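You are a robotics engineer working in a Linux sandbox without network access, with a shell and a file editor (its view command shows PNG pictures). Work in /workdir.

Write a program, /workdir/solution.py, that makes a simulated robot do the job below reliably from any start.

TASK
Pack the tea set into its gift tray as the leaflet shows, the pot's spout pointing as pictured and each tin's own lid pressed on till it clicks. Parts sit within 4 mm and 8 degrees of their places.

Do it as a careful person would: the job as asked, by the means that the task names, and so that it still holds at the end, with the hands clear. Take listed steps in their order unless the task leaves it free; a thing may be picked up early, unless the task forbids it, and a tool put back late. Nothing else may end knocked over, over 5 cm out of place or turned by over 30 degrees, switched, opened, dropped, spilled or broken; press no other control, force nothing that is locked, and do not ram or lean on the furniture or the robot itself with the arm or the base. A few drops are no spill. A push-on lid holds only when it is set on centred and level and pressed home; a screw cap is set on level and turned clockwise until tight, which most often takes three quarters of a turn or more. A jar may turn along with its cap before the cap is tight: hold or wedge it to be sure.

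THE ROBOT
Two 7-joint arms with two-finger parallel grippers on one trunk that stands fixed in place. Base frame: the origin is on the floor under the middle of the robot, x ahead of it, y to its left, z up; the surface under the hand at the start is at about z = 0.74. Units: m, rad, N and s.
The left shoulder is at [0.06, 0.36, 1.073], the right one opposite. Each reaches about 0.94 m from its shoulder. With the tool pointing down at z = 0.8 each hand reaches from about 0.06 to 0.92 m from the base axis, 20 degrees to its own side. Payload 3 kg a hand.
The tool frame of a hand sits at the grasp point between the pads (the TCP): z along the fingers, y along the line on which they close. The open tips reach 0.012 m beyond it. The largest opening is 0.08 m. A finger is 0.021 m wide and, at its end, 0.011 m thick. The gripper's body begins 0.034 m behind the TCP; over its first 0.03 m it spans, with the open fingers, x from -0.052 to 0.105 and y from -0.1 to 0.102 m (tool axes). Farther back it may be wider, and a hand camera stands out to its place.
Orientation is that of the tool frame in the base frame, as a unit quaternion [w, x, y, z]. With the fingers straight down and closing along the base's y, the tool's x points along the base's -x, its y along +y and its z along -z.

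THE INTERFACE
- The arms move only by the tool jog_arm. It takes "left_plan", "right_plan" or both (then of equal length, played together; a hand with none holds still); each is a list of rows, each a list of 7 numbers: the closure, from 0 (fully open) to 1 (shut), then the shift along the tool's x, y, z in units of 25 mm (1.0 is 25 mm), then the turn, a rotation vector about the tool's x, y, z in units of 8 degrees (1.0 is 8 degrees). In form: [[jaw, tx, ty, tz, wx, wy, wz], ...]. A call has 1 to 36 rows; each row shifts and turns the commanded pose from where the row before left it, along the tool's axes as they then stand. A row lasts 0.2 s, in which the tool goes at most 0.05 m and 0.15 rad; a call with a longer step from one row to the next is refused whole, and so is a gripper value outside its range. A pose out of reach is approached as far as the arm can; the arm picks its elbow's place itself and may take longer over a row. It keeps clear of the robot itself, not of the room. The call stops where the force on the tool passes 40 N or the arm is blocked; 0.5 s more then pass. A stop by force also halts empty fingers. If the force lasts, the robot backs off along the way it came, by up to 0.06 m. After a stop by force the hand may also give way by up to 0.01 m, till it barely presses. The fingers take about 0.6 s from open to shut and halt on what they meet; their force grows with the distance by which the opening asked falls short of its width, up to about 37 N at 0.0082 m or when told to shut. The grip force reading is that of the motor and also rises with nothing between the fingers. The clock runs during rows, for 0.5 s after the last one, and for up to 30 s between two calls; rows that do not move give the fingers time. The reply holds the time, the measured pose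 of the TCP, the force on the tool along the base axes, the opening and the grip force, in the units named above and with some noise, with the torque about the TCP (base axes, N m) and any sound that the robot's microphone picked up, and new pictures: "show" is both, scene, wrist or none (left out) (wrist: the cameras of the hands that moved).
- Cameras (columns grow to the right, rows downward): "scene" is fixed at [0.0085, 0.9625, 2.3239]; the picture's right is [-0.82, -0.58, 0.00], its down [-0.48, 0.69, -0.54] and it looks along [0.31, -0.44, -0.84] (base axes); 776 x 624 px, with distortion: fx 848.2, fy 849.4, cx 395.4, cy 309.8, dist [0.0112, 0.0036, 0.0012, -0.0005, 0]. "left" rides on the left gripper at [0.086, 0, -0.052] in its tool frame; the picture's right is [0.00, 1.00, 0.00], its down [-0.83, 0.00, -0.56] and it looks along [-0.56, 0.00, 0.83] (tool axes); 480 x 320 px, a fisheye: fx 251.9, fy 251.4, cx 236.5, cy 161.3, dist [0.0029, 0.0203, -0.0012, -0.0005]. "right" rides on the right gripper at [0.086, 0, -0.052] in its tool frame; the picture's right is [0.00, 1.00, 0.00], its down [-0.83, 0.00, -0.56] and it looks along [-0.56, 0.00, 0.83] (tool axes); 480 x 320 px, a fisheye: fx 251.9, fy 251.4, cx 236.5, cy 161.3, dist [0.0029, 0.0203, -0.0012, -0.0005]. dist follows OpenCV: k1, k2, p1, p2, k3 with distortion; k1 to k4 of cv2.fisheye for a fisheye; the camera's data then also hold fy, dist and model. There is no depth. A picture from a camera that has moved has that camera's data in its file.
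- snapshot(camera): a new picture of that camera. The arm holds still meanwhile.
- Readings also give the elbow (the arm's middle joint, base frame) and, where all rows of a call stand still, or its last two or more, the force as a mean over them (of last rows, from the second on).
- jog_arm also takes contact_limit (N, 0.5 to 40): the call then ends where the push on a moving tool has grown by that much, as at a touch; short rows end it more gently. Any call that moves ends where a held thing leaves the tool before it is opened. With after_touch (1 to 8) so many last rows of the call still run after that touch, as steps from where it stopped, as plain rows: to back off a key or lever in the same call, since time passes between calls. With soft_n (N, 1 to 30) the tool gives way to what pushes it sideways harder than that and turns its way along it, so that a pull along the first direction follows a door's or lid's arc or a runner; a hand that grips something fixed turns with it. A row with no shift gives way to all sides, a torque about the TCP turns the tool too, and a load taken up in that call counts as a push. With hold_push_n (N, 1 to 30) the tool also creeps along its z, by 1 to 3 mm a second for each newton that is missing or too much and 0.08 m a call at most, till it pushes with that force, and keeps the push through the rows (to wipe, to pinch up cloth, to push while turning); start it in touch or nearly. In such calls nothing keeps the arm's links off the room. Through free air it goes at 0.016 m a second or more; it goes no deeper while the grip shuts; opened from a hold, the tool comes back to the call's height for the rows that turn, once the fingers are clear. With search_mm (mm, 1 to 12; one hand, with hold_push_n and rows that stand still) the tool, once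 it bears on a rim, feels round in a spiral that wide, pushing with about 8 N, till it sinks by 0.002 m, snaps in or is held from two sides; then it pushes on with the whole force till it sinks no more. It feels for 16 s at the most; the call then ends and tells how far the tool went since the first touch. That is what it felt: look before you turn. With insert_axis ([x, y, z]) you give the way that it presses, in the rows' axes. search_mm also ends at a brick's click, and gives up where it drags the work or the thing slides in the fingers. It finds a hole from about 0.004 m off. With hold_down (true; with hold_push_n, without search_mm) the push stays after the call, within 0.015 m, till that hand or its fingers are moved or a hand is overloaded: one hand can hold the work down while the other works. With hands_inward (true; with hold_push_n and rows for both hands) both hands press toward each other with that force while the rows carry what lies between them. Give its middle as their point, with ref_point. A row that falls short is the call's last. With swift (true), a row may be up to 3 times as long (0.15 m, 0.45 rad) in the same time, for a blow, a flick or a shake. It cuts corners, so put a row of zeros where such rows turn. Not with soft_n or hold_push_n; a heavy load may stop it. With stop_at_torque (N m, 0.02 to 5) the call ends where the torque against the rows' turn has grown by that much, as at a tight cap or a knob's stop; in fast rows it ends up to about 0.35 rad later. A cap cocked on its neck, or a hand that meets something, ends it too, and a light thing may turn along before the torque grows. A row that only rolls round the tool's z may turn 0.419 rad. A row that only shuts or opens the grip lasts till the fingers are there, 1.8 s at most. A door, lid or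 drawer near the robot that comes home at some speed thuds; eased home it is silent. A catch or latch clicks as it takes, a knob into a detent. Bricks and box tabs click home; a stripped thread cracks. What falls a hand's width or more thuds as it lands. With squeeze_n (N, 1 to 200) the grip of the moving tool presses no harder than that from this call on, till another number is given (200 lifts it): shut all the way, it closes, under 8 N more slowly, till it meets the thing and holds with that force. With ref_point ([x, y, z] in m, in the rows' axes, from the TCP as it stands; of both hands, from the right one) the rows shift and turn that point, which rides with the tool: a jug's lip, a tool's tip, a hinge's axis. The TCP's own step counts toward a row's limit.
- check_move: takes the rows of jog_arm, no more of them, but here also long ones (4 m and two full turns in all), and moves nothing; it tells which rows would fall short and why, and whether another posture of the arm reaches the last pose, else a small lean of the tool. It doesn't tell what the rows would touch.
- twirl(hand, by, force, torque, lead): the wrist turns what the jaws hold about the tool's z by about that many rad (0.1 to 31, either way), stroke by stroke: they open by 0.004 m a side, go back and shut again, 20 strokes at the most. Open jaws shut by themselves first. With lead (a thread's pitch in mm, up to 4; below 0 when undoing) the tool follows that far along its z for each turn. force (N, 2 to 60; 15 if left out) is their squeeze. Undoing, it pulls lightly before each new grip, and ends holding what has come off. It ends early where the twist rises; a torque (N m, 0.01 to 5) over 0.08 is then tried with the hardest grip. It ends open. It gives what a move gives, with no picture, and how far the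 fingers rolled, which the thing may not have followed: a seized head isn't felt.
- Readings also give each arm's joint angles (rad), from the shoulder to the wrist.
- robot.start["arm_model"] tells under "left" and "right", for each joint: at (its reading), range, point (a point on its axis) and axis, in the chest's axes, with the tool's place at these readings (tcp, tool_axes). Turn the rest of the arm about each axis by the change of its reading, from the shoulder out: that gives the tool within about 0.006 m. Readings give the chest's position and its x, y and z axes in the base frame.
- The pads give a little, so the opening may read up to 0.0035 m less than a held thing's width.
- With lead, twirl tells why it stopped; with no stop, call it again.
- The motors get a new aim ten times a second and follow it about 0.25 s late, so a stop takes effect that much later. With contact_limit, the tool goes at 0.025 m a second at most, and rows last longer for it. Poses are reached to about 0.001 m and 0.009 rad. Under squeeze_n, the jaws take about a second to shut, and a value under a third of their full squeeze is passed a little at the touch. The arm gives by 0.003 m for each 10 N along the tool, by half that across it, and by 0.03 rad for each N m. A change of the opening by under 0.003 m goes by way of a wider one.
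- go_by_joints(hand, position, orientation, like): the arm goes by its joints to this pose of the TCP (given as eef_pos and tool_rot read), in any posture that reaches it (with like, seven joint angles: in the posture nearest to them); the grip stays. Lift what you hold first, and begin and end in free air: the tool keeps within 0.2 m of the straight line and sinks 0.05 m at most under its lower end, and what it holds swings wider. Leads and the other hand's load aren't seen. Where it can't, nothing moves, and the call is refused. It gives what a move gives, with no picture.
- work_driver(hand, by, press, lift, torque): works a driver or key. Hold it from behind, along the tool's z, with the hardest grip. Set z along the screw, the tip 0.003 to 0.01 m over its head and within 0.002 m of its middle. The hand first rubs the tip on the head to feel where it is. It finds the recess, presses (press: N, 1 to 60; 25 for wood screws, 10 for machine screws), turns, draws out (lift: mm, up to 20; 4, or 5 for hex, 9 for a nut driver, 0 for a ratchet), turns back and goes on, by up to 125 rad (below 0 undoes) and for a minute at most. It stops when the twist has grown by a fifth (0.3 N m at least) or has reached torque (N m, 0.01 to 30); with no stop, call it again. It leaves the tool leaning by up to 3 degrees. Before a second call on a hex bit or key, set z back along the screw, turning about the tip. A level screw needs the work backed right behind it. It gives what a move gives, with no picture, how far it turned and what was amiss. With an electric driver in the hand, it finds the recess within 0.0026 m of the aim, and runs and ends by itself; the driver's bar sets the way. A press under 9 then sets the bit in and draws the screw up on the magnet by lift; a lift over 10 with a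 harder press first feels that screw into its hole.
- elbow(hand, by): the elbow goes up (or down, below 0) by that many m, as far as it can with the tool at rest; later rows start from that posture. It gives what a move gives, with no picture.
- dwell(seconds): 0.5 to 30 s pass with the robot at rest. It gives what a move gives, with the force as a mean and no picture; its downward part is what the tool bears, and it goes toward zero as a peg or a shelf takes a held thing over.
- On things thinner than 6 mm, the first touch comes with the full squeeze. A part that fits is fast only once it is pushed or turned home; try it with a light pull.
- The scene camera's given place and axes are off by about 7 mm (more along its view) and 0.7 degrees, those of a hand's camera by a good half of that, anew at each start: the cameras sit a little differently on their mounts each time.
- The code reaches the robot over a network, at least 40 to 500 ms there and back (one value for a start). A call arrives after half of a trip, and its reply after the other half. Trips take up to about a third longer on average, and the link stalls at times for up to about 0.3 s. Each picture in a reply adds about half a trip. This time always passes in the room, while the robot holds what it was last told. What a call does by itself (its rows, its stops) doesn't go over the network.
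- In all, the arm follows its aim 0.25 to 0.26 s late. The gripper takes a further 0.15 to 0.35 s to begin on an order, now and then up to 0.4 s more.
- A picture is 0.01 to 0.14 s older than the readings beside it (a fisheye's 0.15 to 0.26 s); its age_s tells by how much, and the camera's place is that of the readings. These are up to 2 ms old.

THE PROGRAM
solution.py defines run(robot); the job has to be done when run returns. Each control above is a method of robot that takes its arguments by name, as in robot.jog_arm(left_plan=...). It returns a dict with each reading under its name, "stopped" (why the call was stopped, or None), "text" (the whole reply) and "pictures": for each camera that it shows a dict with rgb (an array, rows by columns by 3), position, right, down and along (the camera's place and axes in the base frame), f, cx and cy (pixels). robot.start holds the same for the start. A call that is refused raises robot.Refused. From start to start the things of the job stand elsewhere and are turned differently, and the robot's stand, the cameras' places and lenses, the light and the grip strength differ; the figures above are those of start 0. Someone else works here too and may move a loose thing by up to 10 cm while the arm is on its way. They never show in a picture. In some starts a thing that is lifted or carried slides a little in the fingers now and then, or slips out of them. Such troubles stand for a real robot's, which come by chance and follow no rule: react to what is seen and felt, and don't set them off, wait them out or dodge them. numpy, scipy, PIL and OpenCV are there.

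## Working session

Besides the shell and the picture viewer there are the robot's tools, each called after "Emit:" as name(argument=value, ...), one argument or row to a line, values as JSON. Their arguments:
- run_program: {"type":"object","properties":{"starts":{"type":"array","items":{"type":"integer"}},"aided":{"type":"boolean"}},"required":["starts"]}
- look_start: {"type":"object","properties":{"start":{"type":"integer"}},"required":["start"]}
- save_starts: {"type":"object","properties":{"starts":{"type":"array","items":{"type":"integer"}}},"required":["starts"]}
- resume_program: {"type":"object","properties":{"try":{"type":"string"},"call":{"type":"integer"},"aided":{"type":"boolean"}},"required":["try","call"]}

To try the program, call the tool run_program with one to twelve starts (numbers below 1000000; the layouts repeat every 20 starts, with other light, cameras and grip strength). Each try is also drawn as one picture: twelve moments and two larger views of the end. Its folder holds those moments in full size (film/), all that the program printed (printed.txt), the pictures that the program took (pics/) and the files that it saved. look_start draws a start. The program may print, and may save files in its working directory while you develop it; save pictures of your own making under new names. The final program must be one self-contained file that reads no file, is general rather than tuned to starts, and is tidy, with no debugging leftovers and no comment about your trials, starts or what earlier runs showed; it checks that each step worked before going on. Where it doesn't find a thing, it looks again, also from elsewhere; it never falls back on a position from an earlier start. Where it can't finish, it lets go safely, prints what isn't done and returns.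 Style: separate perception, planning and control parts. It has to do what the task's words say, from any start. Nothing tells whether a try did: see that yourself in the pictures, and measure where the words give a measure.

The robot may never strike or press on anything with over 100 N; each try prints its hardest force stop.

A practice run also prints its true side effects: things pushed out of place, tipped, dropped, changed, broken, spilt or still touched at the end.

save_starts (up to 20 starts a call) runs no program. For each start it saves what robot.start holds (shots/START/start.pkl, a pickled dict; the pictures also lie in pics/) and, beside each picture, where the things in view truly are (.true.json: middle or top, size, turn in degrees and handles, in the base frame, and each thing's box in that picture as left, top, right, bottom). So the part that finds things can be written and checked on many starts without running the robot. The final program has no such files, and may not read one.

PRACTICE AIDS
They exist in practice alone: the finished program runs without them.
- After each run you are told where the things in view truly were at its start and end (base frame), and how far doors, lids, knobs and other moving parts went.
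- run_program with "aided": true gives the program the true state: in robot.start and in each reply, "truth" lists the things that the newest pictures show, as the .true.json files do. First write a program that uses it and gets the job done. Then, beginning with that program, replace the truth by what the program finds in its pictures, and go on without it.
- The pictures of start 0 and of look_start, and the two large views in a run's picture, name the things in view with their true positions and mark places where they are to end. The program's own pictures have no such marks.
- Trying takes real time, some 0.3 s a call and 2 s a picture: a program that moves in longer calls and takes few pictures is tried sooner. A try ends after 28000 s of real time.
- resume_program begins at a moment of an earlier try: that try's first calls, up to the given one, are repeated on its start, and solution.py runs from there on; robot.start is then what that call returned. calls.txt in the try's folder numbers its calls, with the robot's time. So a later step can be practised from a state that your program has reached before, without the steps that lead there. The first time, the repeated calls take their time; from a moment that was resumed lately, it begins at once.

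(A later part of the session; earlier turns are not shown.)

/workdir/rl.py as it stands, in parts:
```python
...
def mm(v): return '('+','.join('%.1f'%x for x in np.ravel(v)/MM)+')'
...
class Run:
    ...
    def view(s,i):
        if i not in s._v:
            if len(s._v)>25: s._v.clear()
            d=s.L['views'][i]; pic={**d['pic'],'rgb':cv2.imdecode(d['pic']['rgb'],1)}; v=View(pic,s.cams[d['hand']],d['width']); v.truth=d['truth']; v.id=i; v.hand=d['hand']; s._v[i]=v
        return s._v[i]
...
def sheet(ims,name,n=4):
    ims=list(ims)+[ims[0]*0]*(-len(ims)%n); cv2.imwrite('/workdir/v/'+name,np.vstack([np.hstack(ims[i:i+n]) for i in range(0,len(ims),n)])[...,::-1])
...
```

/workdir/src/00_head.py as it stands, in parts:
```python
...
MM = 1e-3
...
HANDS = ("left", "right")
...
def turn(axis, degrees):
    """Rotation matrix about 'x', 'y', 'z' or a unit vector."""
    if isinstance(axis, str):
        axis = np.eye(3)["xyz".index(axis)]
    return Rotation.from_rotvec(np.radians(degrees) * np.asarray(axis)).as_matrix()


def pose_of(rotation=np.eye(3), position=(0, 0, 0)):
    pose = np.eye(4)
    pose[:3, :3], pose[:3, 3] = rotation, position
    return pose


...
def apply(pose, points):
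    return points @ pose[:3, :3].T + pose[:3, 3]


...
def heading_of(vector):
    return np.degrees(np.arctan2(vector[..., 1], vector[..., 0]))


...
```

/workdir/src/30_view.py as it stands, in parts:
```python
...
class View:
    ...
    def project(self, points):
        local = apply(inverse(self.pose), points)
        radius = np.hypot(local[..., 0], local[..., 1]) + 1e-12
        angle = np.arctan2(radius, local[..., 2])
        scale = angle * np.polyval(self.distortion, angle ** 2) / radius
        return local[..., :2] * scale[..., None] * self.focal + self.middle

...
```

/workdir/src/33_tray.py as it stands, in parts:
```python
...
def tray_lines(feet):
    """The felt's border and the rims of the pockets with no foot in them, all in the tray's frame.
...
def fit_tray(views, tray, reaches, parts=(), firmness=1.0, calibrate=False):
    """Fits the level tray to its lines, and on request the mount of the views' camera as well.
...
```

```bash
cd /workdir; grep -n -A14 "move scoop.*SPOT" runs/018_start615/dev.txt | cut -c1-190; echo; grep -n -B8 -A14 "SETBACK" runs/018_start600/dev.txt | cut -c1-170 | sed -n 1,75p
```

```text
140: 879    move scoop left SPOT [ 0.54 -0.22] from [0.73 0.07] pitch 10>10 head -90>-90 w 25.6 gaps (7.0,7.0)
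141- 888    refit scoop v81 0.37 moved (0.1,0.7,-0.8) tilt 0 err(0.1,-29.0,-0.6) tilt 0/0 yaw 0
142- 891    feel touched False miss (-0.2,0.7,-0.5) F [-0.5, 1.3, 0.7]
143- 894    grip w 25.5 f 13.6
144- 909    held scoop v82 0.27 moved (0.3,5.4,-6.4) tilt 9 err(1.2,-24.1,-6.7) tilt 9/0 yaw 1
145- 916    held scoop v83 0.27 moved (0.3,4.7,-7.1) tilt 0 err(0.7,-24.4,-2.8) tilt 0/9 yaw 1
146- 925    feel touched True miss (-0.1,-0.1,13.2) F [-0.2, 0.6, 0.0]
147- 930 == advance scoop
148- 943    review scoop v84 0.71 moved (0.8,25.5,6.6) tilt 0 err(0.1,-0.7,-0.7) tilt 0/0 yaw -0
149- 943    move scoop left final from [ 0.54 -0.19] pitch 0>0 head -91>-90 w 26.0 gaps (7.0,5.0)
150- 951    refit scoop v86 0.64 moved (0.1,-0.5,0.1) tilt 0 err(0.2,-1.1,-0.6) tilt 0/0 yaw -0
151- 954    feel touched False miss (0.3,-0.7,-1.0) F [0.1, -0.5, -0.4]
152- 956    grip w 25.5 f 14.7
153- 965    held scoop v87 0.63 moved (0.2,0.2,0.2) tilt 0 err(0.0,-0.3,-0.9) tilt 0/2 yaw 0
154- 965    track v87 True (0.6,-1.3,-0.6) yaw -89.8

74- 614    seated redT True (0.6,1.1,0.0) tilt 0.0 yaw 0.8
75- 614 == advance greenT
76- 629    review greenT v56 0.71 moved (-0.6,0.5,-0.8) tilt 0 err(0.2,0.1,-0.7) tilt 0/0 yaw -0
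77- 631    move greenT left final from [ 0.69 -0.11] pitch -0>0 head -50>-110 w 37.2 gaps (7.0,7.0)
78- 638    refit greenT v58 0.72 moved (0.1,0.0,0.0) tilt 0 err(0.2,0.1,-0.7) tilt 0/0 yaw -0
79- 641    feel touched False miss (-0.8,0.4,0.7) F [0.2, -0.1, -0.2]
80- 643    grip w 36.9 f 13.3
81- 648    reply {} stopped in row 14 (left hand): the held thing left the tool; the commanded pose is now the measured one heard None F [-1.0, 0.7, 0.4] at (618.1,-14.1,
82: 648    SETBACK Slipped the part has left the fingers
83- 650 == look_around [ 0.62 -0.02  0.89]
84- 665    track v59 True (0.1,-1.3,0.5) yaw -89.9
85- 665 == advance greenT
86- 678    review greenT v61 0.72 moved (-1.1,0.3,-0.0) tilt 0 err(0.7,-0.9,-0.2) tilt 0/0 yaw 2
87- 679    move greenT right final from [ 0.68 -0.09] pitch 0>0 head 100>60 w 37.2 gaps (7.0,7.0)
88- 685    refit greenT v63 0.70 moved (0.0,0.1,0.0) tilt 0 err(0.7,-0.8,-0.2) tilt 0/0 yaw 1
89- 687    feel touched False miss (-1.6,0.0,-0.3) F [0.0, -0.3, 0.1]
90- 691    grip w 36.9 f 13.8
91- 703    held greenT v64 0.86 moved (0.1,0.0,0.4) tilt 1 err(-0.1,0.0,-0.6) tilt 1/1 yaw -0
92- 703    track v64 True (-0.5,0.4,0.2) yaw -89.7
93- 711    feel touched True miss (0.0,0.5,8.4) F [-0.7, -1.0, -0.4]
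94- 717    track v65 True (0.3,-0.0,-0.1) yaw -89.7
95- 717    refit greenT v65 0.64 moved (0.2,-0.3,-0.5) tilt 0 err(0.9,-0.2,-0.1) tilt 0/0 yaw -0
96- 717    seated greenT True (-0.3,-0.0,0.0) tilt 0.0 yaw 0.5
--
179-1089    seated scoop True (0.1,2.3,0.0) tilt 0.0 yaw -0.1
180-1089 == advance tortoise
181-1104    review tortoise v98 0.66 moved (0.6,0.2,-1.4) tilt 0 err(0.3,-0.6,-0.9) tilt 0/0 yaw -0
182-1105    move tortoise left final from [0.52 0.48] pitch 0>0 head -134>-40 w 27.8 gaps (7.0,7.0)
183-1116    refit tortoise v100 0.61 moved (-0.4,-0.2,0.1) tilt 0 err(-0.1,-0.8,-0.9) tilt 0/0 yaw -0
184-1119    feel touched False miss (-1.2,-0.8,0.1) F [-0.2, -0.7, -0.3]
185-1123    grip w 25.5 f 14.6
186-1130    reply {} stopped in row 18 (left hand): the held thing left the tool; the commanded pose is now the measured one heard None F [0.7, -1.0, 0.0] at (500.8,278.6
187:1130    SETBACK Slipped the part has left the fingers
188-1133 == look_around [0.5  0.28 0.89]
189-1143    track v101 True (-1.1,0.6,0.1) yaw -90.2
190-1144    seated pot True (-1.0,0.7,0.0) tilt 0.0 yaw 2.5
191-1144    review pot v101 0.66 moved (0.9,-0.1,0.0) tilt 0 err(0.5,-1.0,-1.4) tilt 0/0 yaw 1
192-1144    seated L-pot True (-0.2,0.8,0.4) tilt 0.0 yaw 0.1
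193-1144    review L-pot v101 0.62 moved (0.1,-1.2,0.0) tilt 0 err(0.3,0.2,-0.8) tilt 0/0
194-1144    seated jug True (0.1,1.3,0.0) tilt 0.0 yaw 3.1
195-1144    review jug v101 0.78 moved (0.7,-0.8,-0.0) tilt 0 err(-0.2,-1.0,-0.7) tilt 0/0 yaw -0
196-1157    examine tortoise v103 [0.41 0.44] 0.76 tilt 123 err(1.0,-0.2,-0.1) tilt 123/122 yaw 0
197-1157 == advance tortoise
198-1177    review tortoise v105 0.74 moved (-0.1,-0.1,0.3) tilt 123 err(1.0,-0.3,0.2) tilt 123/122 yaw -0
199-1179    move tortoise left SPOT [0.69 0.19] from [0.4  0.43] pitch 28>-35 head -106>-105 w 37.7 gaps (3.0,7.0)
200-1188    refit tortoise v107 0.76 moved (-0.1,-0.2,-0.0) tilt 122 err(0.8,-0.6,0.2) tilt 122/122 yaw -1
201-1190    feel touched False miss (0.7,-0.4,0.6) F [-0.4, -0.1, 0.8]
202-1192    grip w 36.8 f 14.1
203-1205    held tortoise v108 0.69 moved (0.5,-0.6,0.3) tilt 59 err(0.5,0.7,-0.2) tilt 59/60 yaw 6
204-1209    feel touched True miss (0.9,0.7,20.7) F [-0.4, -0.5, 0.8]
205-1213 == advance tortoise
206-1232    review tortoise v109 0.55 moved (1.0,-16.0,-11.3) tilt 125 err(7.5,4.1,-1.5) tilt 125/122 yaw 72
207-1234    move tortoise left SPOT [ 0.48 -0.14] from [0.68 0.16] pitch -10>55 head 161>65 w 37.0 gaps (7.0,7.0)
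208-1246    refit tortoise v111 0.38 moved (0.1,-0.6,0.8) tilt 120 err(7.6,3.4,-0.7) tilt 120/122 yaw 64
209:1246    SETBACK Setback the tortoise may no longer be where it was
210-1248 == advance tortoise
211-1268    review tortoise v112 0.82 moved (-7.4,-3.0,1.0) tilt 122 err(0.2,0.4,0.2) tilt 122/122 yaw -1
212-1269    move tortoise right SPOT [ 0.49 -0.11] from [0.68 0.16] pitch -20>46 head 87>73 w 37.0 gaps (7.0,7.0)
213-1285    refit tortoise v114 0.77 moved (0.6,-0.3,-0.2) tilt 122 err(0.7,0.2,0.0) tilt 122/122 yaw -0
214-1290    feel touched False miss (1.3,-0.9,0.6) F [0.7, -0.4, 0.7]
215-1293    grip w 36.7 f 13.3
216-1306    held tortoise v115 0.82 moved (0.2,0.4,0.3) tilt 60 err(0.8,-0.2,-1.2) tilt 60/61 yaw -1
217-1310    feel touched True miss (-0.5,0.3,19.3) F [0.1, -0.1, 1.7]
218-1315 == advance tortoise
219-1326    TRUTH moved black tin lid [0.56  0.01  0.821] [0.56, 0.01, 0.802]
220-1333    review tortoise v116 0.74 moved (3.4,25.8,-6.9) tilt 0 err(0.6,0.5,-0.4) tilt 0/0 yaw 0
221-1333    move tortoise left final from [ 0.49 -0.09] pitch 0>0 head -118>-140 w 27.8 gaps (7.0,7.0)
222-1339    refit tortoise v118 0.73 moved (-0.2,-0.1,-0.4) tilt 0 err(0.5,0.4,-0.8) tilt 0/0 yaw 0
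223-1342    feel touched False miss (-0.6,-0.7,-0.5) F [-0.2, 0.2, 0.0]
```

```bash
cd /workdir; grep -n -B6 -A10 "SETBACK" runs/018_start618/dev.txt | cut -c1-170; grep -n -B6 -A8 "SETBACK" runs/018_start617/dev.txt | cut -c1-170;  grep -n "move tortoise" -A7 runs/018_start611/dev.txt | cut -c1-170; grep -c "" runs/018*/dev.txt; grep "move " runs/018_start618/dev.txt | cut -c1-120
```

```text
295-1576    refit cup5(whi v171 0.71 moved (0.3,-0.6,-0.1) tilt 0 err(0.3,-1.6,-0.7) tilt 0/0
296-1576    seated cup5(whi True (1.3,0.8,-0.0) tilt 0.0 yaw -0.1
297-1576 == advance cup6(gre
298-1587    review cup6(gre v172 0.56 moved (-0.2,-0.0,0.9) tilt 0 err(1.3,-0.6,-0.7) tilt 0/0
299-1588    move cup6(gre left final from [0.73 0.52] pitch -0>0 head -120>-119 w 47.0 gaps (7.0,7.0)
300-1595    refit cup6(gre v174 0.46 moved (-0.6,-0.2,0.0) tilt 0 err(0.7,-0.7,-0.7) tilt 0/0
301:1595    SETBACK Setback the cup 6 (green) may no longer be where it was
302-1597 == advance cup6(gre
303-1599    elbow left 0.13>0.01 [-0.9  0.9  0.8  1.6 -0.8  1.  -1.9] [-0.3  0.7  0.1  1.7 -0.1  0.8 -2.3]
304-1609    review cup6(gre v175 0.54 moved (0.7,0.1,-0.0) tilt 0 err(1.4,-0.7,-0.7) tilt 0/0
305-1609    move cup6(gre left final from [0.73 0.52] pitch 0>0 head -50>-59 w 47.0 gaps (7.0,7.0)
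306-1614    refit cup6(gre v177 0.55 moved (0.0,-0.5,0.0) tilt 0 err(1.4,-1.2,-0.7) tilt 0/0
307-1616    feel touched False miss (0.6,0.2,0.1) F [-0.2, 1.3, 0.7]
308-1617    grip w 45.3 f 12.1
309-1629    held cup6(gre v178 0.63 moved (-0.6,-0.1,-0.1) tilt 0 err(0.5,-1.1,-0.8) tilt 0/0
310-1629    track v178 True (-1.2,-0.1,-0.1) yaw -88.8
311-1634    feel touched True miss (0.5,-0.1,8.1) F [0.2, 0.0, -1.3]
58- 509    feel touched True miss (0.0,0.6,19.6) F [-0.7, 0.2, 0.6]
59- 513 == advance redT
60- 532    review redT v52 0.64 moved (8.9,15.4,-4.5) tilt 0 err(-0.9,0.4,0.9) tilt 0/0 yaw -26
61- 533    move redT left final from [ 0.59 -0.04] pitch 0>0 head -75>-49 w 37.2 gaps (7.0,7.0)
62- 536    elbow left 0.10>0.02 [ 0.1  0.8  0.7  1.7 -0.6  0.9 -0.4] [ 0.5  0.6  0.2  1.7 -0.2  0.8 -0.7]
63- 541    refit redT v54 0.70 moved (0.0,0.1,-0.4) tilt 0 err(-0.9,0.4,0.5) tilt 0/0 yaw 2
64: 541    SETBACK Setback the red tin is turned otherwise than it seemed
65- 545 == advance redT
66- 556    review redT v55 0.73 moved (0.2,-0.3,-0.0) tilt 0 err(-0.7,0.1,0.5) tilt 0/0 yaw 3
67- 557    move redT left final from [ 0.59 -0.04] pitch 0>0 head 54>51 w 37.2 gaps (7.0,7.0)
68- 565    refit redT v57 0.72 moved (-0.1,-0.0,0.0) tilt 0 err(-0.8,0.1,0.5) tilt 0/0 yaw 1
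69- 568    feel touched False miss (0.0,1.5,0.0) F [-0.1, -0.8, 0.2]
70- 573    grip w 37.2 f 12.0
71- 583    held redT v58 0.69 moved (-0.3,-0.0,0.2) tilt 1 err(-0.7,-0.6,0.4) tilt 1/0 yaw 0
72- 583    track v58 True (-1.0,-0.1,0.1) yaw -89.4
182:1002    move tortoise left SPOT [ 0.5  -0.12] from [0.63 0.46] pitch 4>25 head -67>75 w 37.2 gaps (7.0,7.0)
183-1011    refit tortoise v101 0.64 moved (-0.0,0.1,0.5) tilt 24 err(-0.8,-0.1,0.8) tilt 24/25 yaw 0
184-1013    feel touched False miss (-0.2,-0.2,0.0) F [-0.3, -0.6, -0.2]
185-1017    grip w 31.4 f 12.4
186-1032    held tortoise v102 0.50 moved (0.9,0.2,0.1) tilt 1 err(-1.8,0.2,1.6) tilt 1/9 yaw -4
187-1042    feel touched True miss (0.1,0.3,25.1) F [-0.7, -0.1, 1.9]
188-1046 == advance tortoise
189-1059    review tortoise v103 0.72 moved (-0.1,0.3,-4.5) tilt 0 err(0.9,-0.2,-0.2) tilt 0/0 yaw -0
190:1059    move tortoise left final from [ 0.5  -0.12] pitch -0>0 head 174>170 w 27.8 gaps (7.0,7.0)
191-1069    refit tortoise v105 0.67 moved (-0.2,0.1,-0.6) tilt 0 err(0.8,-0.1,-0.9) tilt 0/0 yaw -0
192-1073    feel touched False miss (-0.3,0.1,-0.6) F [0.4, 0.4, -0.8]
193-1076    grip w 25.5 f 12.5
194-1079    elbow left 0.14>0.05 [ 0.2  0.9  0.7  1.7 -0.8  0.8 -1.9] [ 0.6  0.8  0.3  1.8 -0.3  0.6 -2.2]
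195-1090    held tortoise v106 0.45 moved (-0.3,0.0,0.6) tilt 0 err(0.0,-0.2,-0.6) tilt 0/1 yaw 2
196-1090    track v106 True (-0.9,-1.0,1.0) yaw -89.6
197-1098    feel touched True miss (0.9,-0.4,7.7) F [-0.9, -0.1, 1.3]
runs/018_start600/dev.txt:339
runs/018_start603/dev.txt:265
runs/018_start604/dev.txt:264
runs/018_start607/dev.txt:320
runs/018_start611/dev.txt:312
runs/018_start613/dev.txt:300
runs/018_start615/dev.txt:294
runs/018_start617/dev.txt:282
runs/018_start618/dev.txt:349
runs/018_start619/dev.txt:307
 483    move pot left final from [ 0.35 -0.06] pitch -0>0 head 146>71 w 55.1 gaps (7.0,7.0)
 559    move pot left final from [0.45 0.32] pitch 10>10 head -38>-29 w 55.4 gaps (7.0,7.0)
 627    move L-pot left final from [ 0.61 -0.03] pitch -0>0 head 50>51 w 11.6 gaps (7.0,7.0)
 675    move scoop left SPOT [ 0.39 -0.07] from [0.57 0.23] pitch -0>0 head -95>-89 w 26.0 gaps (7.0,7.0)
 718    move jug left final from [0.52 0.57] pitch -0>0 head -47>41 w 46.4 gaps (7.0,7.0)
 788    move jug right final from [0.46 0.23] pitch 0>0 head -138>-129 w 46.4 gaps (7.0,7.0)
 846    move redT right final from [ 0.49 -0.07] pitch -0>0 head 157>131 w 37.2 gaps (7.0,7.0)
 905    move greenT right final from [0.58 0.11] pitch 0>0 head 71>61 w 37.2 gaps (7.0,7.0)
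 955    move blackT right final from [0.58 0.04] pitch 0>0 head -154>121 w 37.2 gaps (7.0,7.0)
1007    move L-redT right final from [ 0.3  -0.17] pitch -10>-10 head -140>-139 w 37.4 gaps (7.0,3.0)
1074    move L-greenT left final from [ 0.48 -0.2 ] pitch 10>10 head -90>-109 w 37.4 gaps (7.0,4.0)
1138    move L-blackT right final from [ 0.37 -0.21] pitch -31>5 head 89>71 w 37.4 gaps (7.0,4.0)
1185    move scoop right final from [ 0.38 -0.07] pitch 0>0 head 91>91 w 26.0 gaps (7.0,5.0)
1229    move tortoise right SPOT [ 0.42 -0.07] from [0.63 0.22] pitch 15>40 head -177>95 w 38.3 gaps (7.0,7.0)
1286    move tortoise right final from [ 0.42 -0.07] pitch 0>0 head -143>-139 w 27.8 gaps (7.0,7.0)
1348    move cup1(gre left final from [0.59 0.5 ] pitch 20>20 head -0>1 w 47.0 gaps (7.0,7.0)
1394    move cup2(whi left final from [0.32 0.48] pitch 20>20 head 50>-59 w 47.0 gaps (7.0,7.0)
1444    move cup3(blu left final from [0.46 0.47] pitch 10>10 head -30>-59 w 47.0 gaps (7.0,7.0)
1492    move cup4(blu left final from [0.6  0.41] pitch -0>0 head -60>-59 w 47.0 gaps (7.0,7.0)
1544    move cup5(whi left final from [0.31 0.55] pitch 10>10 head 20>-59 w 47.0 gaps (7.0,7.0)
1588    move cup6(gre left final from [0.73 0.52] pitch -0>0 head -120>-119 w 47.0 gaps (7.0,7.0)
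1609    move cup6(gre left final from [0.73 0.52] pitch 0>0 head -50>-59 w 47.0 gaps (7.0,7.0)
```

```bash
cd /workdir; sed -n 1,75p runs/018_start618/dev.txt | cut -c1-170; tail -42 runs/018_start618/dev.txt | cut -c1-170
```

```text
  74    elbow right 0.12>0.06 [-0.1 -0.5 -0.7  2.4 -0.4  1.2 -0.1] [-0.4 -0.4 -0.4  2.4 -0.2  1.2 -0.2]
 106    elbow right 0.13>0.06 [ 0.1  0.6  0.9  2.  -0.7  0.9 -0.7] [ 0.4  0.4  0.5  2.1 -0.4  0.8 -0.9]
 180    examine jug v22 [0.63 0.46] 0.14 tilt 131 err(106.2,-114.2,-3.0) tilt 131/0 yaw -47
 181    examine greenT v22 [0.59 0.51] 0.27 tilt 141 err(13.5,392.9,3.5) tilt 141/0 yaw -8
 181    examine blackT v22 [0.6  0.47] 0.00  
 181    examine L-blackT v22 [0.59 0.48] 0.00  
 182    examine cup1(gre v22 [0.6 0.5] 0.82 tilt 0 err(0.5,-0.2,-0.8) tilt 0/0
 182    examine cup2(whi v22 [0.55 0.54] 0.00  
 202    examine jug v24 [0.52 0.57] 0.78 tilt 0 err(0.3,-0.1,0.5) tilt 0/0 yaw 1
 203    examine blackT v24 [0.53 0.53] 0.00  
 205    examine L-blackT v24 [0.53 0.54] 0.00  
 205    examine cup2(whi v24 [0.54 0.53] 0.00  
 218    examine blackT v26 [0.61 0.22] 0.00  
 220    examine L-blackT v26 [0.61 0.22] 0.32 tilt 0 
 220    examine scoop v26 [0.57 0.19] 0.89 tilt 0 err(0.8,-0.2,-0.6) tilt 0/0 yaw 1
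 223    examine tortoise v26 [0.61 0.22] 0.67 tilt 26 err(1.2,1.0,-0.4) tilt 26/26 yaw 2
 223    examine cup2(whi v26 [0.61 0.27] 0.00  
 240    examine redT v28 [0.32 0.48] 0.00  
 241    examine greenT v28 [0.32 0.48] 0.00  
 242    examine blackT v28 [0.32 0.47] 0.21 tilt 38 err(-265.3,442.8,2.0) tilt 38/0 yaw -3
 242    examine L-blackT v28 [0.33 0.46] 0.00  
 242    examine cup2(whi v28 [0.32 0.48] 0.85 tilt 0 err(0.7,-0.4,-0.6) tilt 0/0
 255    examine redT v30 [0.32 0.56] 0.00  
 256    examine greenT v30 [0.32 0.56] 0.00  
 256    examine blackT v30 [0.32 0.54] 0.24 tilt 39 err(-274.1,515.5,3.3) tilt 39/0 yaw 1
 257    examine L-blackT v30 [0.32 0.53] 0.00  
 257    examine cup2(whi v30 [0.32 0.56] 0.81 tilt 0 err(0.6,-0.4,-0.6) tilt 0/0
 275    examine redT v32 [0.59 0.11] 0.00  
 276    examine greenT v32 [0.58 0.1 ] 0.65 tilt 0 err(-0.4,-0.1,-0.2) tilt 0/0 yaw 12
 276    examine blackT v32 [0.59 0.1 ] 0.00  
 277    examine cup1(gre v32 [0.56 0.11] 0.00  
 279    elbow right 0.11>0.03 [ 0.1  0.9  0.8  1.5 -0.7  1.  -0.4] [ 0.6  0.8  0.2  1.6 -0.2  0.8 -0.7]
 291    examine redT v34 [ 0.49 -0.07] 0.71 tilt 0 err(-0.3,-0.2,0.2) tilt 0/0 yaw 1
 292    examine greenT v34 [ 0.5  -0.06] 0.00  
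 293    examine blackT v34 [ 0.5  -0.06] 0.20 tilt 0 err(-92.5,-105.5,0.5) tilt 0/0 yaw -60
 305    examine greenT v36 [0.59 0.03] 0.15 tilt 0 err(2.2,-69.9,0.0) tilt 0/0 yaw 77
 307    examine blackT v36 [0.58 0.03] 0.65 tilt 0 err(-0.7,-0.0,0.1) tilt 0/0 yaw -2
 308    examine L-blackT v36 [0.57 0.04] 0.31 tilt 0 
 341    examine blackT v40 [ 0.37 -0.21] 0.00  
 342    examine L-blackT v40 [ 0.37 -0.21] 0.79 tilt 36 
 413    elbow left 0.15>0.04 [-0.7 -0.6  1.1  2.9  0.6  1.1 -0.2] [-0.2 -0.3  0.4  2.9  0.2  1.   0. ]
 467    examine cup1(gre v69 [0.73 0.51] 0.58 tilt 0 err(1.6,-0.5,-1.6) tilt 0/0
 467 survey [0.397  0.2051 0.7704] 71 views; pot 0.78 L-pot 0.76 jug 0.78 redT 0.71 greenT 0.65 blackT 0.65 L-redT 0.80 L-greenT 0.79 L-blackT 0.79 t36 scoop 0.89 tortois
 467 == advance pot
 482    review pot v71 0.72 moved (0.3,0.2,0.2) tilt 0 err(0.4,-0.7,-1.2) tilt 0/0 yaw 1
 483    move pot left final from [ 0.35 -0.06] pitch -0>0 head 146>71 w 55.1 gaps (7.0,7.0)
 493    refit pot v73 0.74 moved (0.2,0.8,0.1) tilt 0 err(0.5,0.1,-1.1) tilt 0/0 yaw 2
 496    feel touched False miss (0.2,-0.1,-0.2) F [0.1, 0.2, -0.4]
 500    grip w 55.7 f 12.7
 505    elbow left 0.16>0.07 [ 0.1  0.7  0.8  2.2 -1.   0.6 -2.1] [ 0.5  0.5  0.4  2.3 -0.5  0.4 -2.4]
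 523    held pot v74 0.38 moved (1.3,3.7,-12.2) tilt 1 err(-0.0,-0.9,0.8) tilt 1/0 yaw 8
 523    track v74 True (3.1,-0.9,-0.3) yaw -88.3
 530    held pot v75 0.36 moved (0.3,3.3,-11.8) tilt 1 err(-0.7,-1.9,1.0) tilt 1/1 yaw 11
 530    track v75 True (-1.9,0.1,-0.2) yaw -88.6
 537    feel touched True miss (0.3,-0.2,10.3) F [0.1, -0.4, -0.7]
 542    track v76 True (0.3,0.0,0.2) yaw -88.6
 543    refit pot v76 0.79 moved (1.4,0.3,-0.1) tilt 1 err(1.1,-1.7,0.5) tilt 1/0 yaw 1
 543    seated pot False (0.2,1.4,2.0) tilt 0.7 yaw -10.0
 543 == advance pot
 554    track v77 True (-0.9,-0.9,0.6) yaw -88.7
 558    review pot v77 0.73 moved (0.5,0.5,0.7) tilt 0 err(0.2,-1.4,1.3) tilt 0/0 yaw 2
 558    seated pot False (-1.2,1.1,2.2) tilt 0.0 yaw -9.2
 559    move pot left final from [0.45 0.32] pitch 10>10 head -38>-29 w 55.4 gaps (7.0,7.0)
 568    refit pot v79 0.72 moved (0.2,-0.0,-0.2) tilt 1 err(0.4,-1.5,1.1) tilt 1/0 yaw 2
 571    feel touched False miss (0.8,0.0,0.5) F [0.1, -0.8, -0.2]
 575    grip w 56.8 f 12.6
 582    held pot v80 0.70 moved (-0.6,-0.3,-0.5) tilt 0 err(0.7,-0.7,1.0) tilt 0/1 yaw -0
 582    track v80 True (0.3,0.3,-0.3) yaw -88.7
 591    feel touched True miss (-0.3,-0.6,9.8) F [0.5, 0.0, -0.4]
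 596    track v81 True (0.3,-0.2,-0.1) yaw -88.7
 596    refit pot v81 0.66 moved (-0.9,-0.0,1.7) tilt 1 err(-0.9,-1.0,2.3) tilt 1/0 yaw 1
 596    seated pot False (0.7,-1.7,3.7) tilt 0.8 yaw 1.8
 596 == advance pot
 608    track v82 True (-0.8,-0.1,0.6) yaw -88.7
 613    review pot v82 0.70 moved (0.2,-0.3,-1.3) tilt 0 err(0.3,-1.3,-0.7) tilt 0/0 yaw 2
1617    grip w 45.3 f 12.1
1629    held cup6(gre v178 0.63 moved (-0.6,-0.1,-0.1) tilt 0 err(0.5,-1.1,-0.8) tilt 0/0
1629    track v178 True (-1.2,-0.1,-0.1) yaw -88.8
1634    feel touched True miss (0.5,-0.1,8.1) F [0.2, 0.0, -1.3]
1639    track v179 True (-0.1,-0.3,-0.0) yaw -88.8
1639    refit cup6(gre v179 0.71 moved (-0.5,0.4,-0.1) tilt 0 err(0.3,-1.1,-0.8) tilt 0/0
1639    seated cup6(gre True (-0.5,-0.0,-0.0) tilt 0.0 yaw -0.1
1639 == check
1651    elbow right 0.11>0.06 [ 0.1  0.5  0.8  2.2 -0.6  0.7  1.2] [ 0.4  0.4  0.5  2.2 -0.3  0.6  1. ]
1656    track v180 True (0.9,-0.5,0.2) yaw -89.2
1656    seated greenT True (0.8,-0.8,-0.0) tilt 0.0 yaw 1.1
1656    review greenT v180 0.75 moved (-0.2,-0.7,-0.0) tilt 0 err(-0.6,0.2,2.7) tilt 0/0 yaw 2
1656    seated blackT True (-0.0,-0.2,-0.0) tilt 0.0 yaw -0.7
1656    review blackT v180 0.68 moved (-0.7,-0.2,-0.0) tilt 0 err(-0.3,0.1,2.7) tilt 0/0 yaw 0
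1656    seated scoop True (-0.4,-0.6,0.0) tilt 0.0 yaw -0.1
1656    review scoop v180 0.77 moved (-0.3,-0.7,-0.0) tilt 0 err(-0.2,-0.6,-0.8) tilt 0/0 yaw 1
1656    seated cup5(whi True (0.5,0.4,0.0) tilt 0.0 yaw -0.1
1656    review cup5(whi v180 0.70 moved (-0.4,0.8,0.0) tilt 0 err(-1.2,-1.3,-0.6) tilt 0/0
1656    seated cup6(gre True (-1.0,-0.6,0.0) tilt 0.0 yaw -0.1
1656    review cup6(gre v180 0.76 moved (-0.6,0.5,0.0) tilt 0 err(-0.4,-0.6,-0.6) tilt 0/0
1670    track v182 True (1.8,-0.9,-0.1) yaw -89.1
1671    seated jug True (0.1,-0.3,0.0) tilt 0.0 yaw -0.9
1671    review jug v182 0.74 moved (0.8,1.3,-0.0) tilt 0 err(0.1,1.0,-0.3) tilt 0/0 yaw 1
1671    seated redT True (-2.3,-0.7,0.0) tilt 0.0 yaw -1.0
1671    review redT v182 0.59 moved (-1.2,0.7,-0.0) tilt 0 err(0.7,1.5,2.6) tilt 0/0 yaw 2
1671    seated tortoise True (-0.5,1.1,0.0) tilt 0.0 yaw -0.5
1671    review tortoise v182 0.62 moved (1.2,0.2,0.0) tilt 0 err(1.7,-0.6,-0.4) tilt 0/0 yaw 0
1671    seated cup3(blu True (-0.2,0.8,0.0) tilt 0.0 yaw 0.0
1671    review cup3(blu v182 0.77 moved (-0.2,1.5,1.6) tilt 0 err(0.3,-1.9,-0.7) tilt 0/0
1671    seated cup4(blu True (0.1,0.3,0.0) tilt 0.0 yaw 0.2
1671    review cup4(blu v182 0.80 moved (0.4,0.1,0.0) tilt 0 err(0.8,-2.1,-0.7) tilt 0/0
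1680    track v184 True (2.8,0.3,0.0) yaw -88.8
1680    seated pot True (0.8,0.9,0.0) tilt 0.0 yaw 4.1
1680    review pot v184 0.58 moved (1.3,0.2,0.0) tilt 0 err(1.2,-0.4,-1.0) tilt 0/0 yaw 3
1680    seated L-pot True (-1.3,-0.8,0.5) tilt 0.0 yaw 0.0
1680    review L-pot v184 0.68 moved (-1.4,-0.6,0.0) tilt 0 err(-0.7,0.9,-0.4) tilt 0/0
1680    seated cup1(gre True (-0.8,0.1,0.0) tilt 0.0 yaw -0.1
1680    review cup1(gre v184 0.76 moved (0.1,0.8,0.0) tilt 0 err(-0.1,-2.4,-0.7) tilt 0/0
1680    seated cup2(whi True (-0.2,0.4,0.0) tilt 0.0 yaw -0.3
1680    review cup2(whi v184 0.82 moved (0.2,0.8,0.0) tilt 0 err(1.4,-2.0,-0.7) tilt 0/0
1680    pot 0.58 L-pot 0.68 jug 0.74 redT 0.59 greenT 0.75 blackT 0.68 scoop 0.77 tortoise 0.62 cup1(gre 0.76 cup2(whi 0.82 cup3(blu 0.77 cup4(blu 0.80 cup5(whi 0.70 cup6
1683 end: cpu 141 s, 186 views
```

```bash
cd /workdir; cat > a97.py <<'E'
from rl import *
r=Run('018_start618'); true=pose_of(turn('z',-90),(.395,.205,.771))
print('survey',r.L['survey']['tray'][:3,3]*1000,heading_of(r.L['survey']['tray'][:3,0]))
for h in HANDS: print(h,r.cams[h].error[:3,3]*1000,np.degrees(Rotation.from_matrix(r.cams[h].error[:3,:3]).as_rotvec()),r.cams[h].grey)
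ims=[]
for e in r.events:
    if e['kind']=='track':
        print(e['views'],r.view(e['views'][0]).hand[0],mm((e['tray']-true)[:3,3]),'%.1f'%heading_of(e['tray'][:3,0]),end=' | ')
        if e['views'][0] in(74,77,182,184):
            v=r.view(e['views'][0]); im=cv2.resize(np.clip(v.balanced*130,0,255).astype(np.uint8),None,fx=2,fy=2,interpolation=cv2.INTER_CUBIC)
            for T,c in((e['tray'],(255,255,0)),(true,(0,255,255))):
                for p in v.project(apply(T,tray_lines([])[0])): cv2.circle(im,tuple(int(x) for x in (p+.5)*2),1,c,-1)
            ims.append(im)
sheet(ims,'a.png',2)
E
python a97.py
```

```text
survey [397.   205.06 770.38] -88.70190835450649
left [-0.64  2.22 -7.73] [ 0.05  0.84 -1.57] [96.26 96.8  99.23]
right [ 0.58 -3.32 -5.71] [-0.15  0.21 -0.86] [77.06 76.64 78.28]
[74] l (5.1,-0.9,-1.0) -88.3 | [75] l (3.2,-0.8,-1.1) -88.6 | [76] l (3.6,-0.8,-0.9) -88.6 | [77, 78] l (2.7,-1.6,-0.4) -88.7 | [80] l (3.0,-1.4,-0.7) -88.7 | [81] l (3.3,-1.6,-0.8) -88.7 | [82, 83] l (2.5,-1.7,-0.3) -88.7 | [87] l (3.4,-1.4,-0.8) -88.7 | [88] l (3.7,-1.3,-0.7) -88.6 | [96] l (1.6,-1.6,-0.6) -88.7 | [97] l (1.6,-1.6,-0.5) -88.6 | [98, 99] r (-0.5,-0.8,-0.4) -89.3 | [101] r (-1.0,-0.2,-0.3) -89.5 | [102] r (-0.9,-0.3,-0.4) -89.5 | [106] r (-1.2,-0.5,-0.3) -89.3 | [107] r (-1.3,-0.7,-0.3) -89.4 | [111] r (-1.8,-0.8,-0.5) -89.4 | [112] r (-1.7,-0.8,-0.4) -89.4 | [116] r (-2.4,-0.4,-0.3) -89.4 | [117] r (-2.2,-0.4,-0.5) -89.4 | [121] r (-1.6,-0.0,-0.5) -89.5 | [122] r (-1.8,-0.3,-0.5) -89.5 | [126] l (-1.6,-1.8,-0.8) -88.9 | [127] l (-1.5,-1.7,-1.1) -88.8 | [131] r (-2.6,-0.3,-0.7) -89.2 | [132] r (-2.2,-0.7,-0.5) -89.4 | [136] r (-2.3,0.3,-0.6) -89.3 | [137] r (-1.7,0.1,-0.8) -89.4 | [145] r (-0.6,0.5,-0.3) -89.4 | [146] r (-0.7,0.0,-0.1) -89.5 | [150] l (2.9,1.4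,-0.6) -89.1 | [151] l (3.1,1.5,-0.9) -88.9 | [155] l (2.2,1.4,-0.8) -88.7 | [156] l (2.2,1.3,-0.7) -88.7 | [160] l (0.8,1.2,-0.6) -88.8 | [161] l (0.6,1.2,-0.5) -88.8 | [165] l (-0.4,1.0,-0.5) -88.8 | [166] l (-0.6,0.5,-0.6) -88.8 | [170] l (-1.7,0.9,-0.5) -88.8 | [171] l (-1.6,1.0,-0.5) -88.8 | [178] l (-2.8,0.8,-0.6) -88.8 | [179] l (-2.9,0.6,-0.6) -88.8 | [180, 181] r (-2.0,0.1,-0.4) -89.2 | [182, 183] l (-0.2,-0.9,-0.5) -89.1 | [184, 185] l (2.6,-0.5,-0.5) -88.8 | 
```

View /workdir/v/a.png

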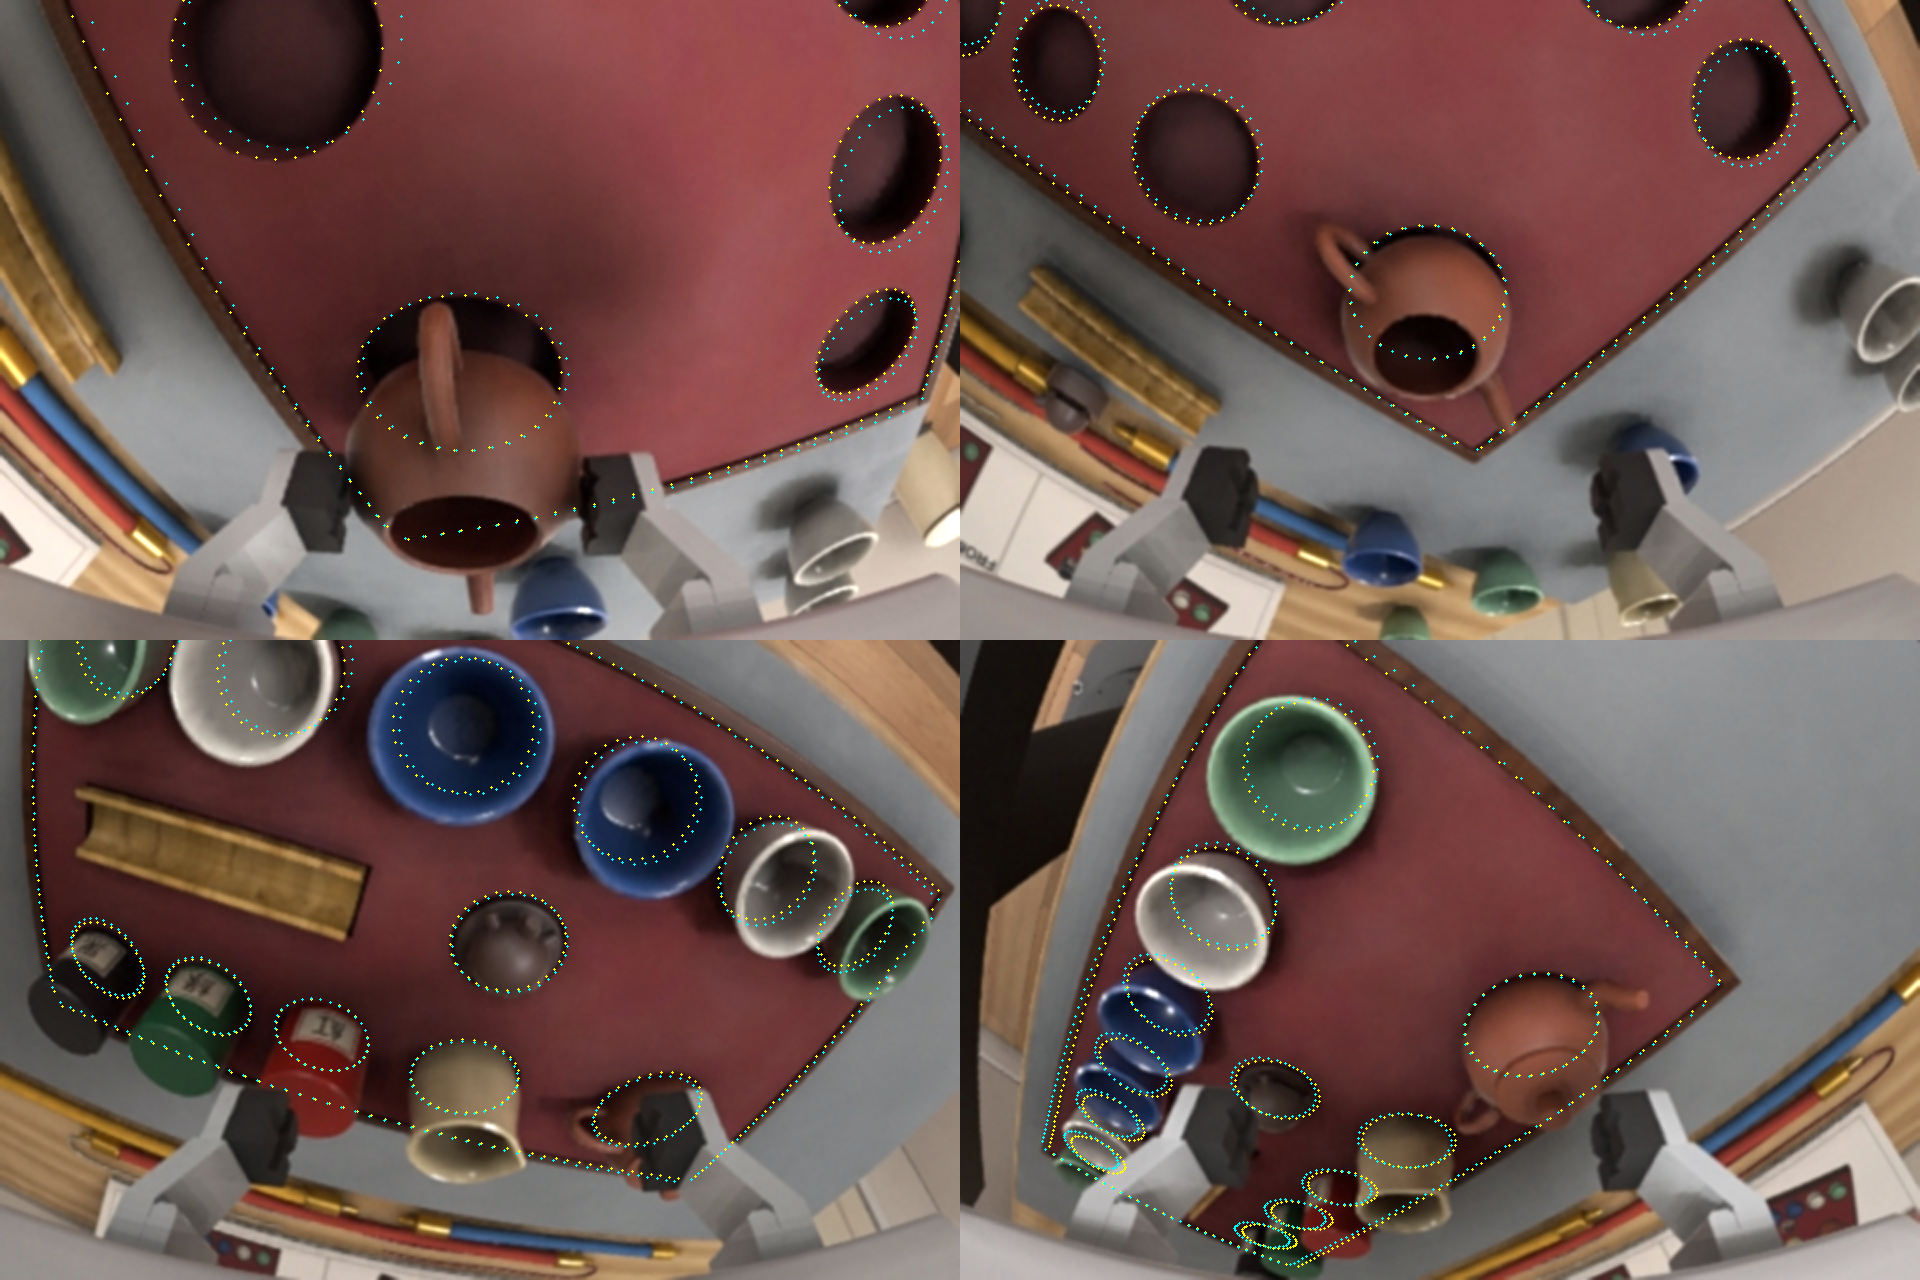

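```bash
cd /workdir; cat > a98.py <<'E'
from rl import *
import sys
res=[]
for d in sorted(glob.glob('runs/01[678]_*'))[int(sys.argv[1])::2]:
    r=Run(d[5:]); T=r.L['survey']['tray']; true=np.array([.045+.05*round((T[0,3]-.045)/.05),.005+.05*round((T[1,3]-.005)/.05),.771])
    V=r.L['views']; first=min(e['views'][0] for e in r.events if e['kind']=='examine' and e['views']) if any(e['kind']=='examine' for e in r.events) else 22
    n=0
    while V[n]['hand']=='left': n+=1
    m=n
    while m<len(V) and V[m]['hand']=='right' and m<first: m+=1
    out=d[5:8]+d[-4:]
    row=[]
    for hand,ids,cal in(('left',range(n),range(2,6)),('right',range(n,m),range(n,n+4))):
        e0=r.cams[hand].error.copy(); vs=[r.view(i) for i in cal]
        t0,s0=fit_tray(vs,T,(5,3,2,2,1.5))
        vs=[r.view(i) for i in ids]
        t1,s1=fit_tray(vs,t0,(5,3,2,2,1.5),calibrate=True)
        out+=' | %s n%d %s %.2f > %s %.2f (%.2f)'%(hand[0],len(ids),mm(t0[:3,3]-true),heading_of(t0[:3,0])+90,mm(t1[:3,3]-true),heading_of(t1[:3,0])+90,s1)
        row.append([np.r_[(t[:3,3]-true)/MM,heading_of(t[:3,0])+90] for t in(t0,t1)])
    res+=row; print(out,flush=True)
print(np.sqrt((np.array(res)**2).mean(0)))
E
python a98.py 0 > o1.txt & python a98.py 1 > o2.txt; wait; cat o1.txt o2.txt
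```

```text
016t400 | l n12 (0.6,-0.4,-0.5) 0.07 > (0.6,-0.5,-0.6) 0.07 (1.00) | r n10 (-1.1,0.3,-0.3) 0.46 > (-0.4,0.3,-0.1) -0.01 (1.00)
016t407 | l n12 (-0.7,0.9,0.1) 0.28 > (-1.1,0.8,-0.2) 0.03 (1.00) | r n10 (0.6,0.4,0.9) -0.16 > (0.3,0.4,0.8) 0.06 (1.00)
016t410 | l n12 (0.7,-0.0,0.6) 0.36 > (0.1,-0.0,0.5) 0.01 (1.00) | r n10 (-1.3,-0.3,0.2) 0.32 > (-0.7,-0.3,0.4) -0.08 (1.00)
016t413 | l n12 (-0.2,0.5,0.3) -0.12 > (-0.0,0.5,0.4) 0.03 (1.00) | r n10 (-0.2,-0.8,-0.2) 0.20 > (-0.1,-0.9,-0.0) 0.07 (1.00)
016t417 | l n12 (0.4,-0.7,-0.4) 0.07 > (0.2,-0.7,-0.3) 0.02 (1.00) | r n10 (-0.5,0.4,-0.1) 0.22 > (-0.2,0.4,0.1) 0.04 (1.00)
017t501 | l n12 (0.4,-0.0,-0.9) 0.27 > (0.2,-0.1,-0.9) 0.08 (1.00) | r n10 (0.1,0.7,-0.6) 0.03 > (0.1,0.7,-0.4) 0.01 (1.00)
017t505 | l n12 (0.1,0.4,0.2) 0.26 > (-0.3,0.4,0.4) 0.02 (1.00) | r n10 (-0.7,-0.4,-0.0) 0.44 > (-0.1,-0.4,0.1) 0.07 (1.00)
017t508 | l n12 (0.3,0.4,0.7) 0.23 > (0.0,0.4,0.4) 0.07 (1.00) | r n10 (-1.4,-0.8,-0.3) 0.56 > (-0.6,-0.7,-0.2) -0.03 (1.00)
017t514 | l n12 (-0.3,0.7,0.1) -0.08 > (-0.1,0.7,0.0) 0.06 (1.00) | r n10 (0.0,-0.4,-0.7) 0.08 > (0.1,-0.4,-0.5) 0.00 (1.00)
018t600 | l n12 (-0.3,0.4,-0.9) -0.24 > (0.0,0.3,-0.6) 0.04 (1.00) | r n10 (0.5,-0.6,0.0) 0.30 > (0.9,-0.6,0.2) 0.02 (1.00)
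018t604 | l n12 (0.2,0.5,0.1) -0.05 > (0.3,0.5,0.1) 0.00 (1.00) | r n10 (-1.0,-0.7,0.4) 0.46 > (-0.3,-0.7,0.7) 0.03 (1.00)
018t611 | l n12 (-0.2,0.2,0.4) 0.38 > (-0.7,0.2,0.5) 0.05 (1.00) | r n10 (0.5,0.7,-0.8) -0.16 > (0.3,0.7,-0.7) 0.01 (1.00)
018t615 | l n12 (0.2,-0.0,-0.9) 0.14 > (-0.0,-0.1,-0.9) 0.06 (0.99) | r n10 (-0.5,0.9,0.2) 0.19 > (-0.3,0.9,0.2) 0.00 (0.99)
018t618 | l n12 (2.0,0.1,-0.6) 1.30 > (0.2,-0.1,-0.6) 0.01 (1.00) | r n10 (-1.6,-0.2,-0.3) 0.58 > (-0.8,-0.1,-0.0) 0.04 (0.99)
[[0.76 0.53 0.5  0.38]
 [0.43 0.52 0.47 0.04]]
016t403 | l n12 (0.1,-0.6,-0.5) 0.27 > (-0.3,-0.7,-0.6) 0.04 (1.00) | r n10 (0.0,0.3,-0.3) 0.15 > (0.3,0.3,-0.2) -0.02 (1.00)
016t409 | l n12 (-0.1,0.4,-0.5) 0.09 > (-0.1,0.4,-0.5) 0.08 (0.99) | r n10 (-0.0,-0.4,-0.1) 0.48 > (0.7,-0.4,0.2) 0.00 (1.00)
016t411 | l n12 (0.1,0.9,0.2) 0.30 > (-0.3,0.8,0.3) 0.01 (1.00) | r n10 (-1.1,-0.7,-1.9) 0.56 > (-0.4,-0.6,-1.6) 0.04 (1.00)
016t416 | l n12 (0.5,0.8,-0.3) 0.04 > (0.5,0.8,-0.1) 0.06 (0.99) | r n10 (-0.0,-0.2,-0.3) -0.29 > (-0.5,-0.3,-0.5) 0.07 (1.00)
016t418 | l n12 (0.3,0.6,0.4) -0.20 > (0.6,0.6,0.5) 0.01 (1.00) | r n10 (-0.1,-0.5,-0.9) 0.42 > (0.5,-0.5,-0.6) -0.01 (1.00)
017t504 | l n12 (0.9,0.0,0.1) 0.47 > (0.2,0.1,0.1) 0.03 (1.00) | r n10 (-1.1,0.0,0.3) 0.41 > (-0.6,0.0,0.7) 0.01 (1.00)
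017t506 | l n12 (-0.8,0.1,0.1) -0.07 > (-0.7,0.1,0.1) 0.01 (1.00) | r n10 (0.7,0.2,-0.4) -0.02 > (0.6,0.2,-0.4) 0.05 (1.00)
017t512 | l n12 (0.4,0.8,0.4) 0.34 > (-0.0,0.8,-0.0) 0.02 (1.00) | r n10 (-0.9,-0.5,-1.2) 0.21 > (-0.7,-0.5,-1.3) 0.03 (0.99)
017t518 | l n12 (-0.2,-0.5,-0.2) 0.34 > (-0.7,-0.6,-0.2) 0.05 (1.00) | r n10 (0.3,0.1,-0.8) 0.16 > (0.4,0.1,-0.7) 0.04 (1.00)
018t603 | l n12 (0.3,-0.2,0.9) 0.05 > (0.2,-0.3,0.8) 0.01 (1.00) | r n10 (-0.7,-0.6,-0.8) 0.06 > (-0.7,-0.6,-0.6) 0.02 (0.99)
018t607 | l n12 (-0.1,0.9,-0.4) -0.33 > (0.4,0.8,0.0) -0.01 (1.00) | r n10 (-0.4,-0.3,-0.5) 0.03 > (-0.3,-0.3,-0.4) 0.01 (1.00)
018t613 | l n12 (0.2,-0.1,-0.9) -0.02 > (0.2,-0.1,-0.9) 0.02 (1.00) | r n10 (-1.1,0.5,-0.2) 0.13 > (-0.9,0.5,-0.2) 0.00 (1.00)
018t617 | l n12 (0.2,0.4,0.4) 0.61 > (-0.6,0.3,0.2) 0.04 (1.00) | r n10 (0.6,-0.2,0.2) -0.04 > (0.6,-0.2,0.4) -0.02 (0.99)
018t619 | l n12 (0.9,-0.0,-1.1) 0.41 > (0.4,-0.0,-1.1) 0.02 (1.00) | r n10 (-1.2,0.4,0.2) 0.23 > (-1.0,0.4,0.5) 0.07 (1.00)
[[0.62 0.48 0.66 0.3 ]
 [0.53 0.47 0.62 0.04]]
```

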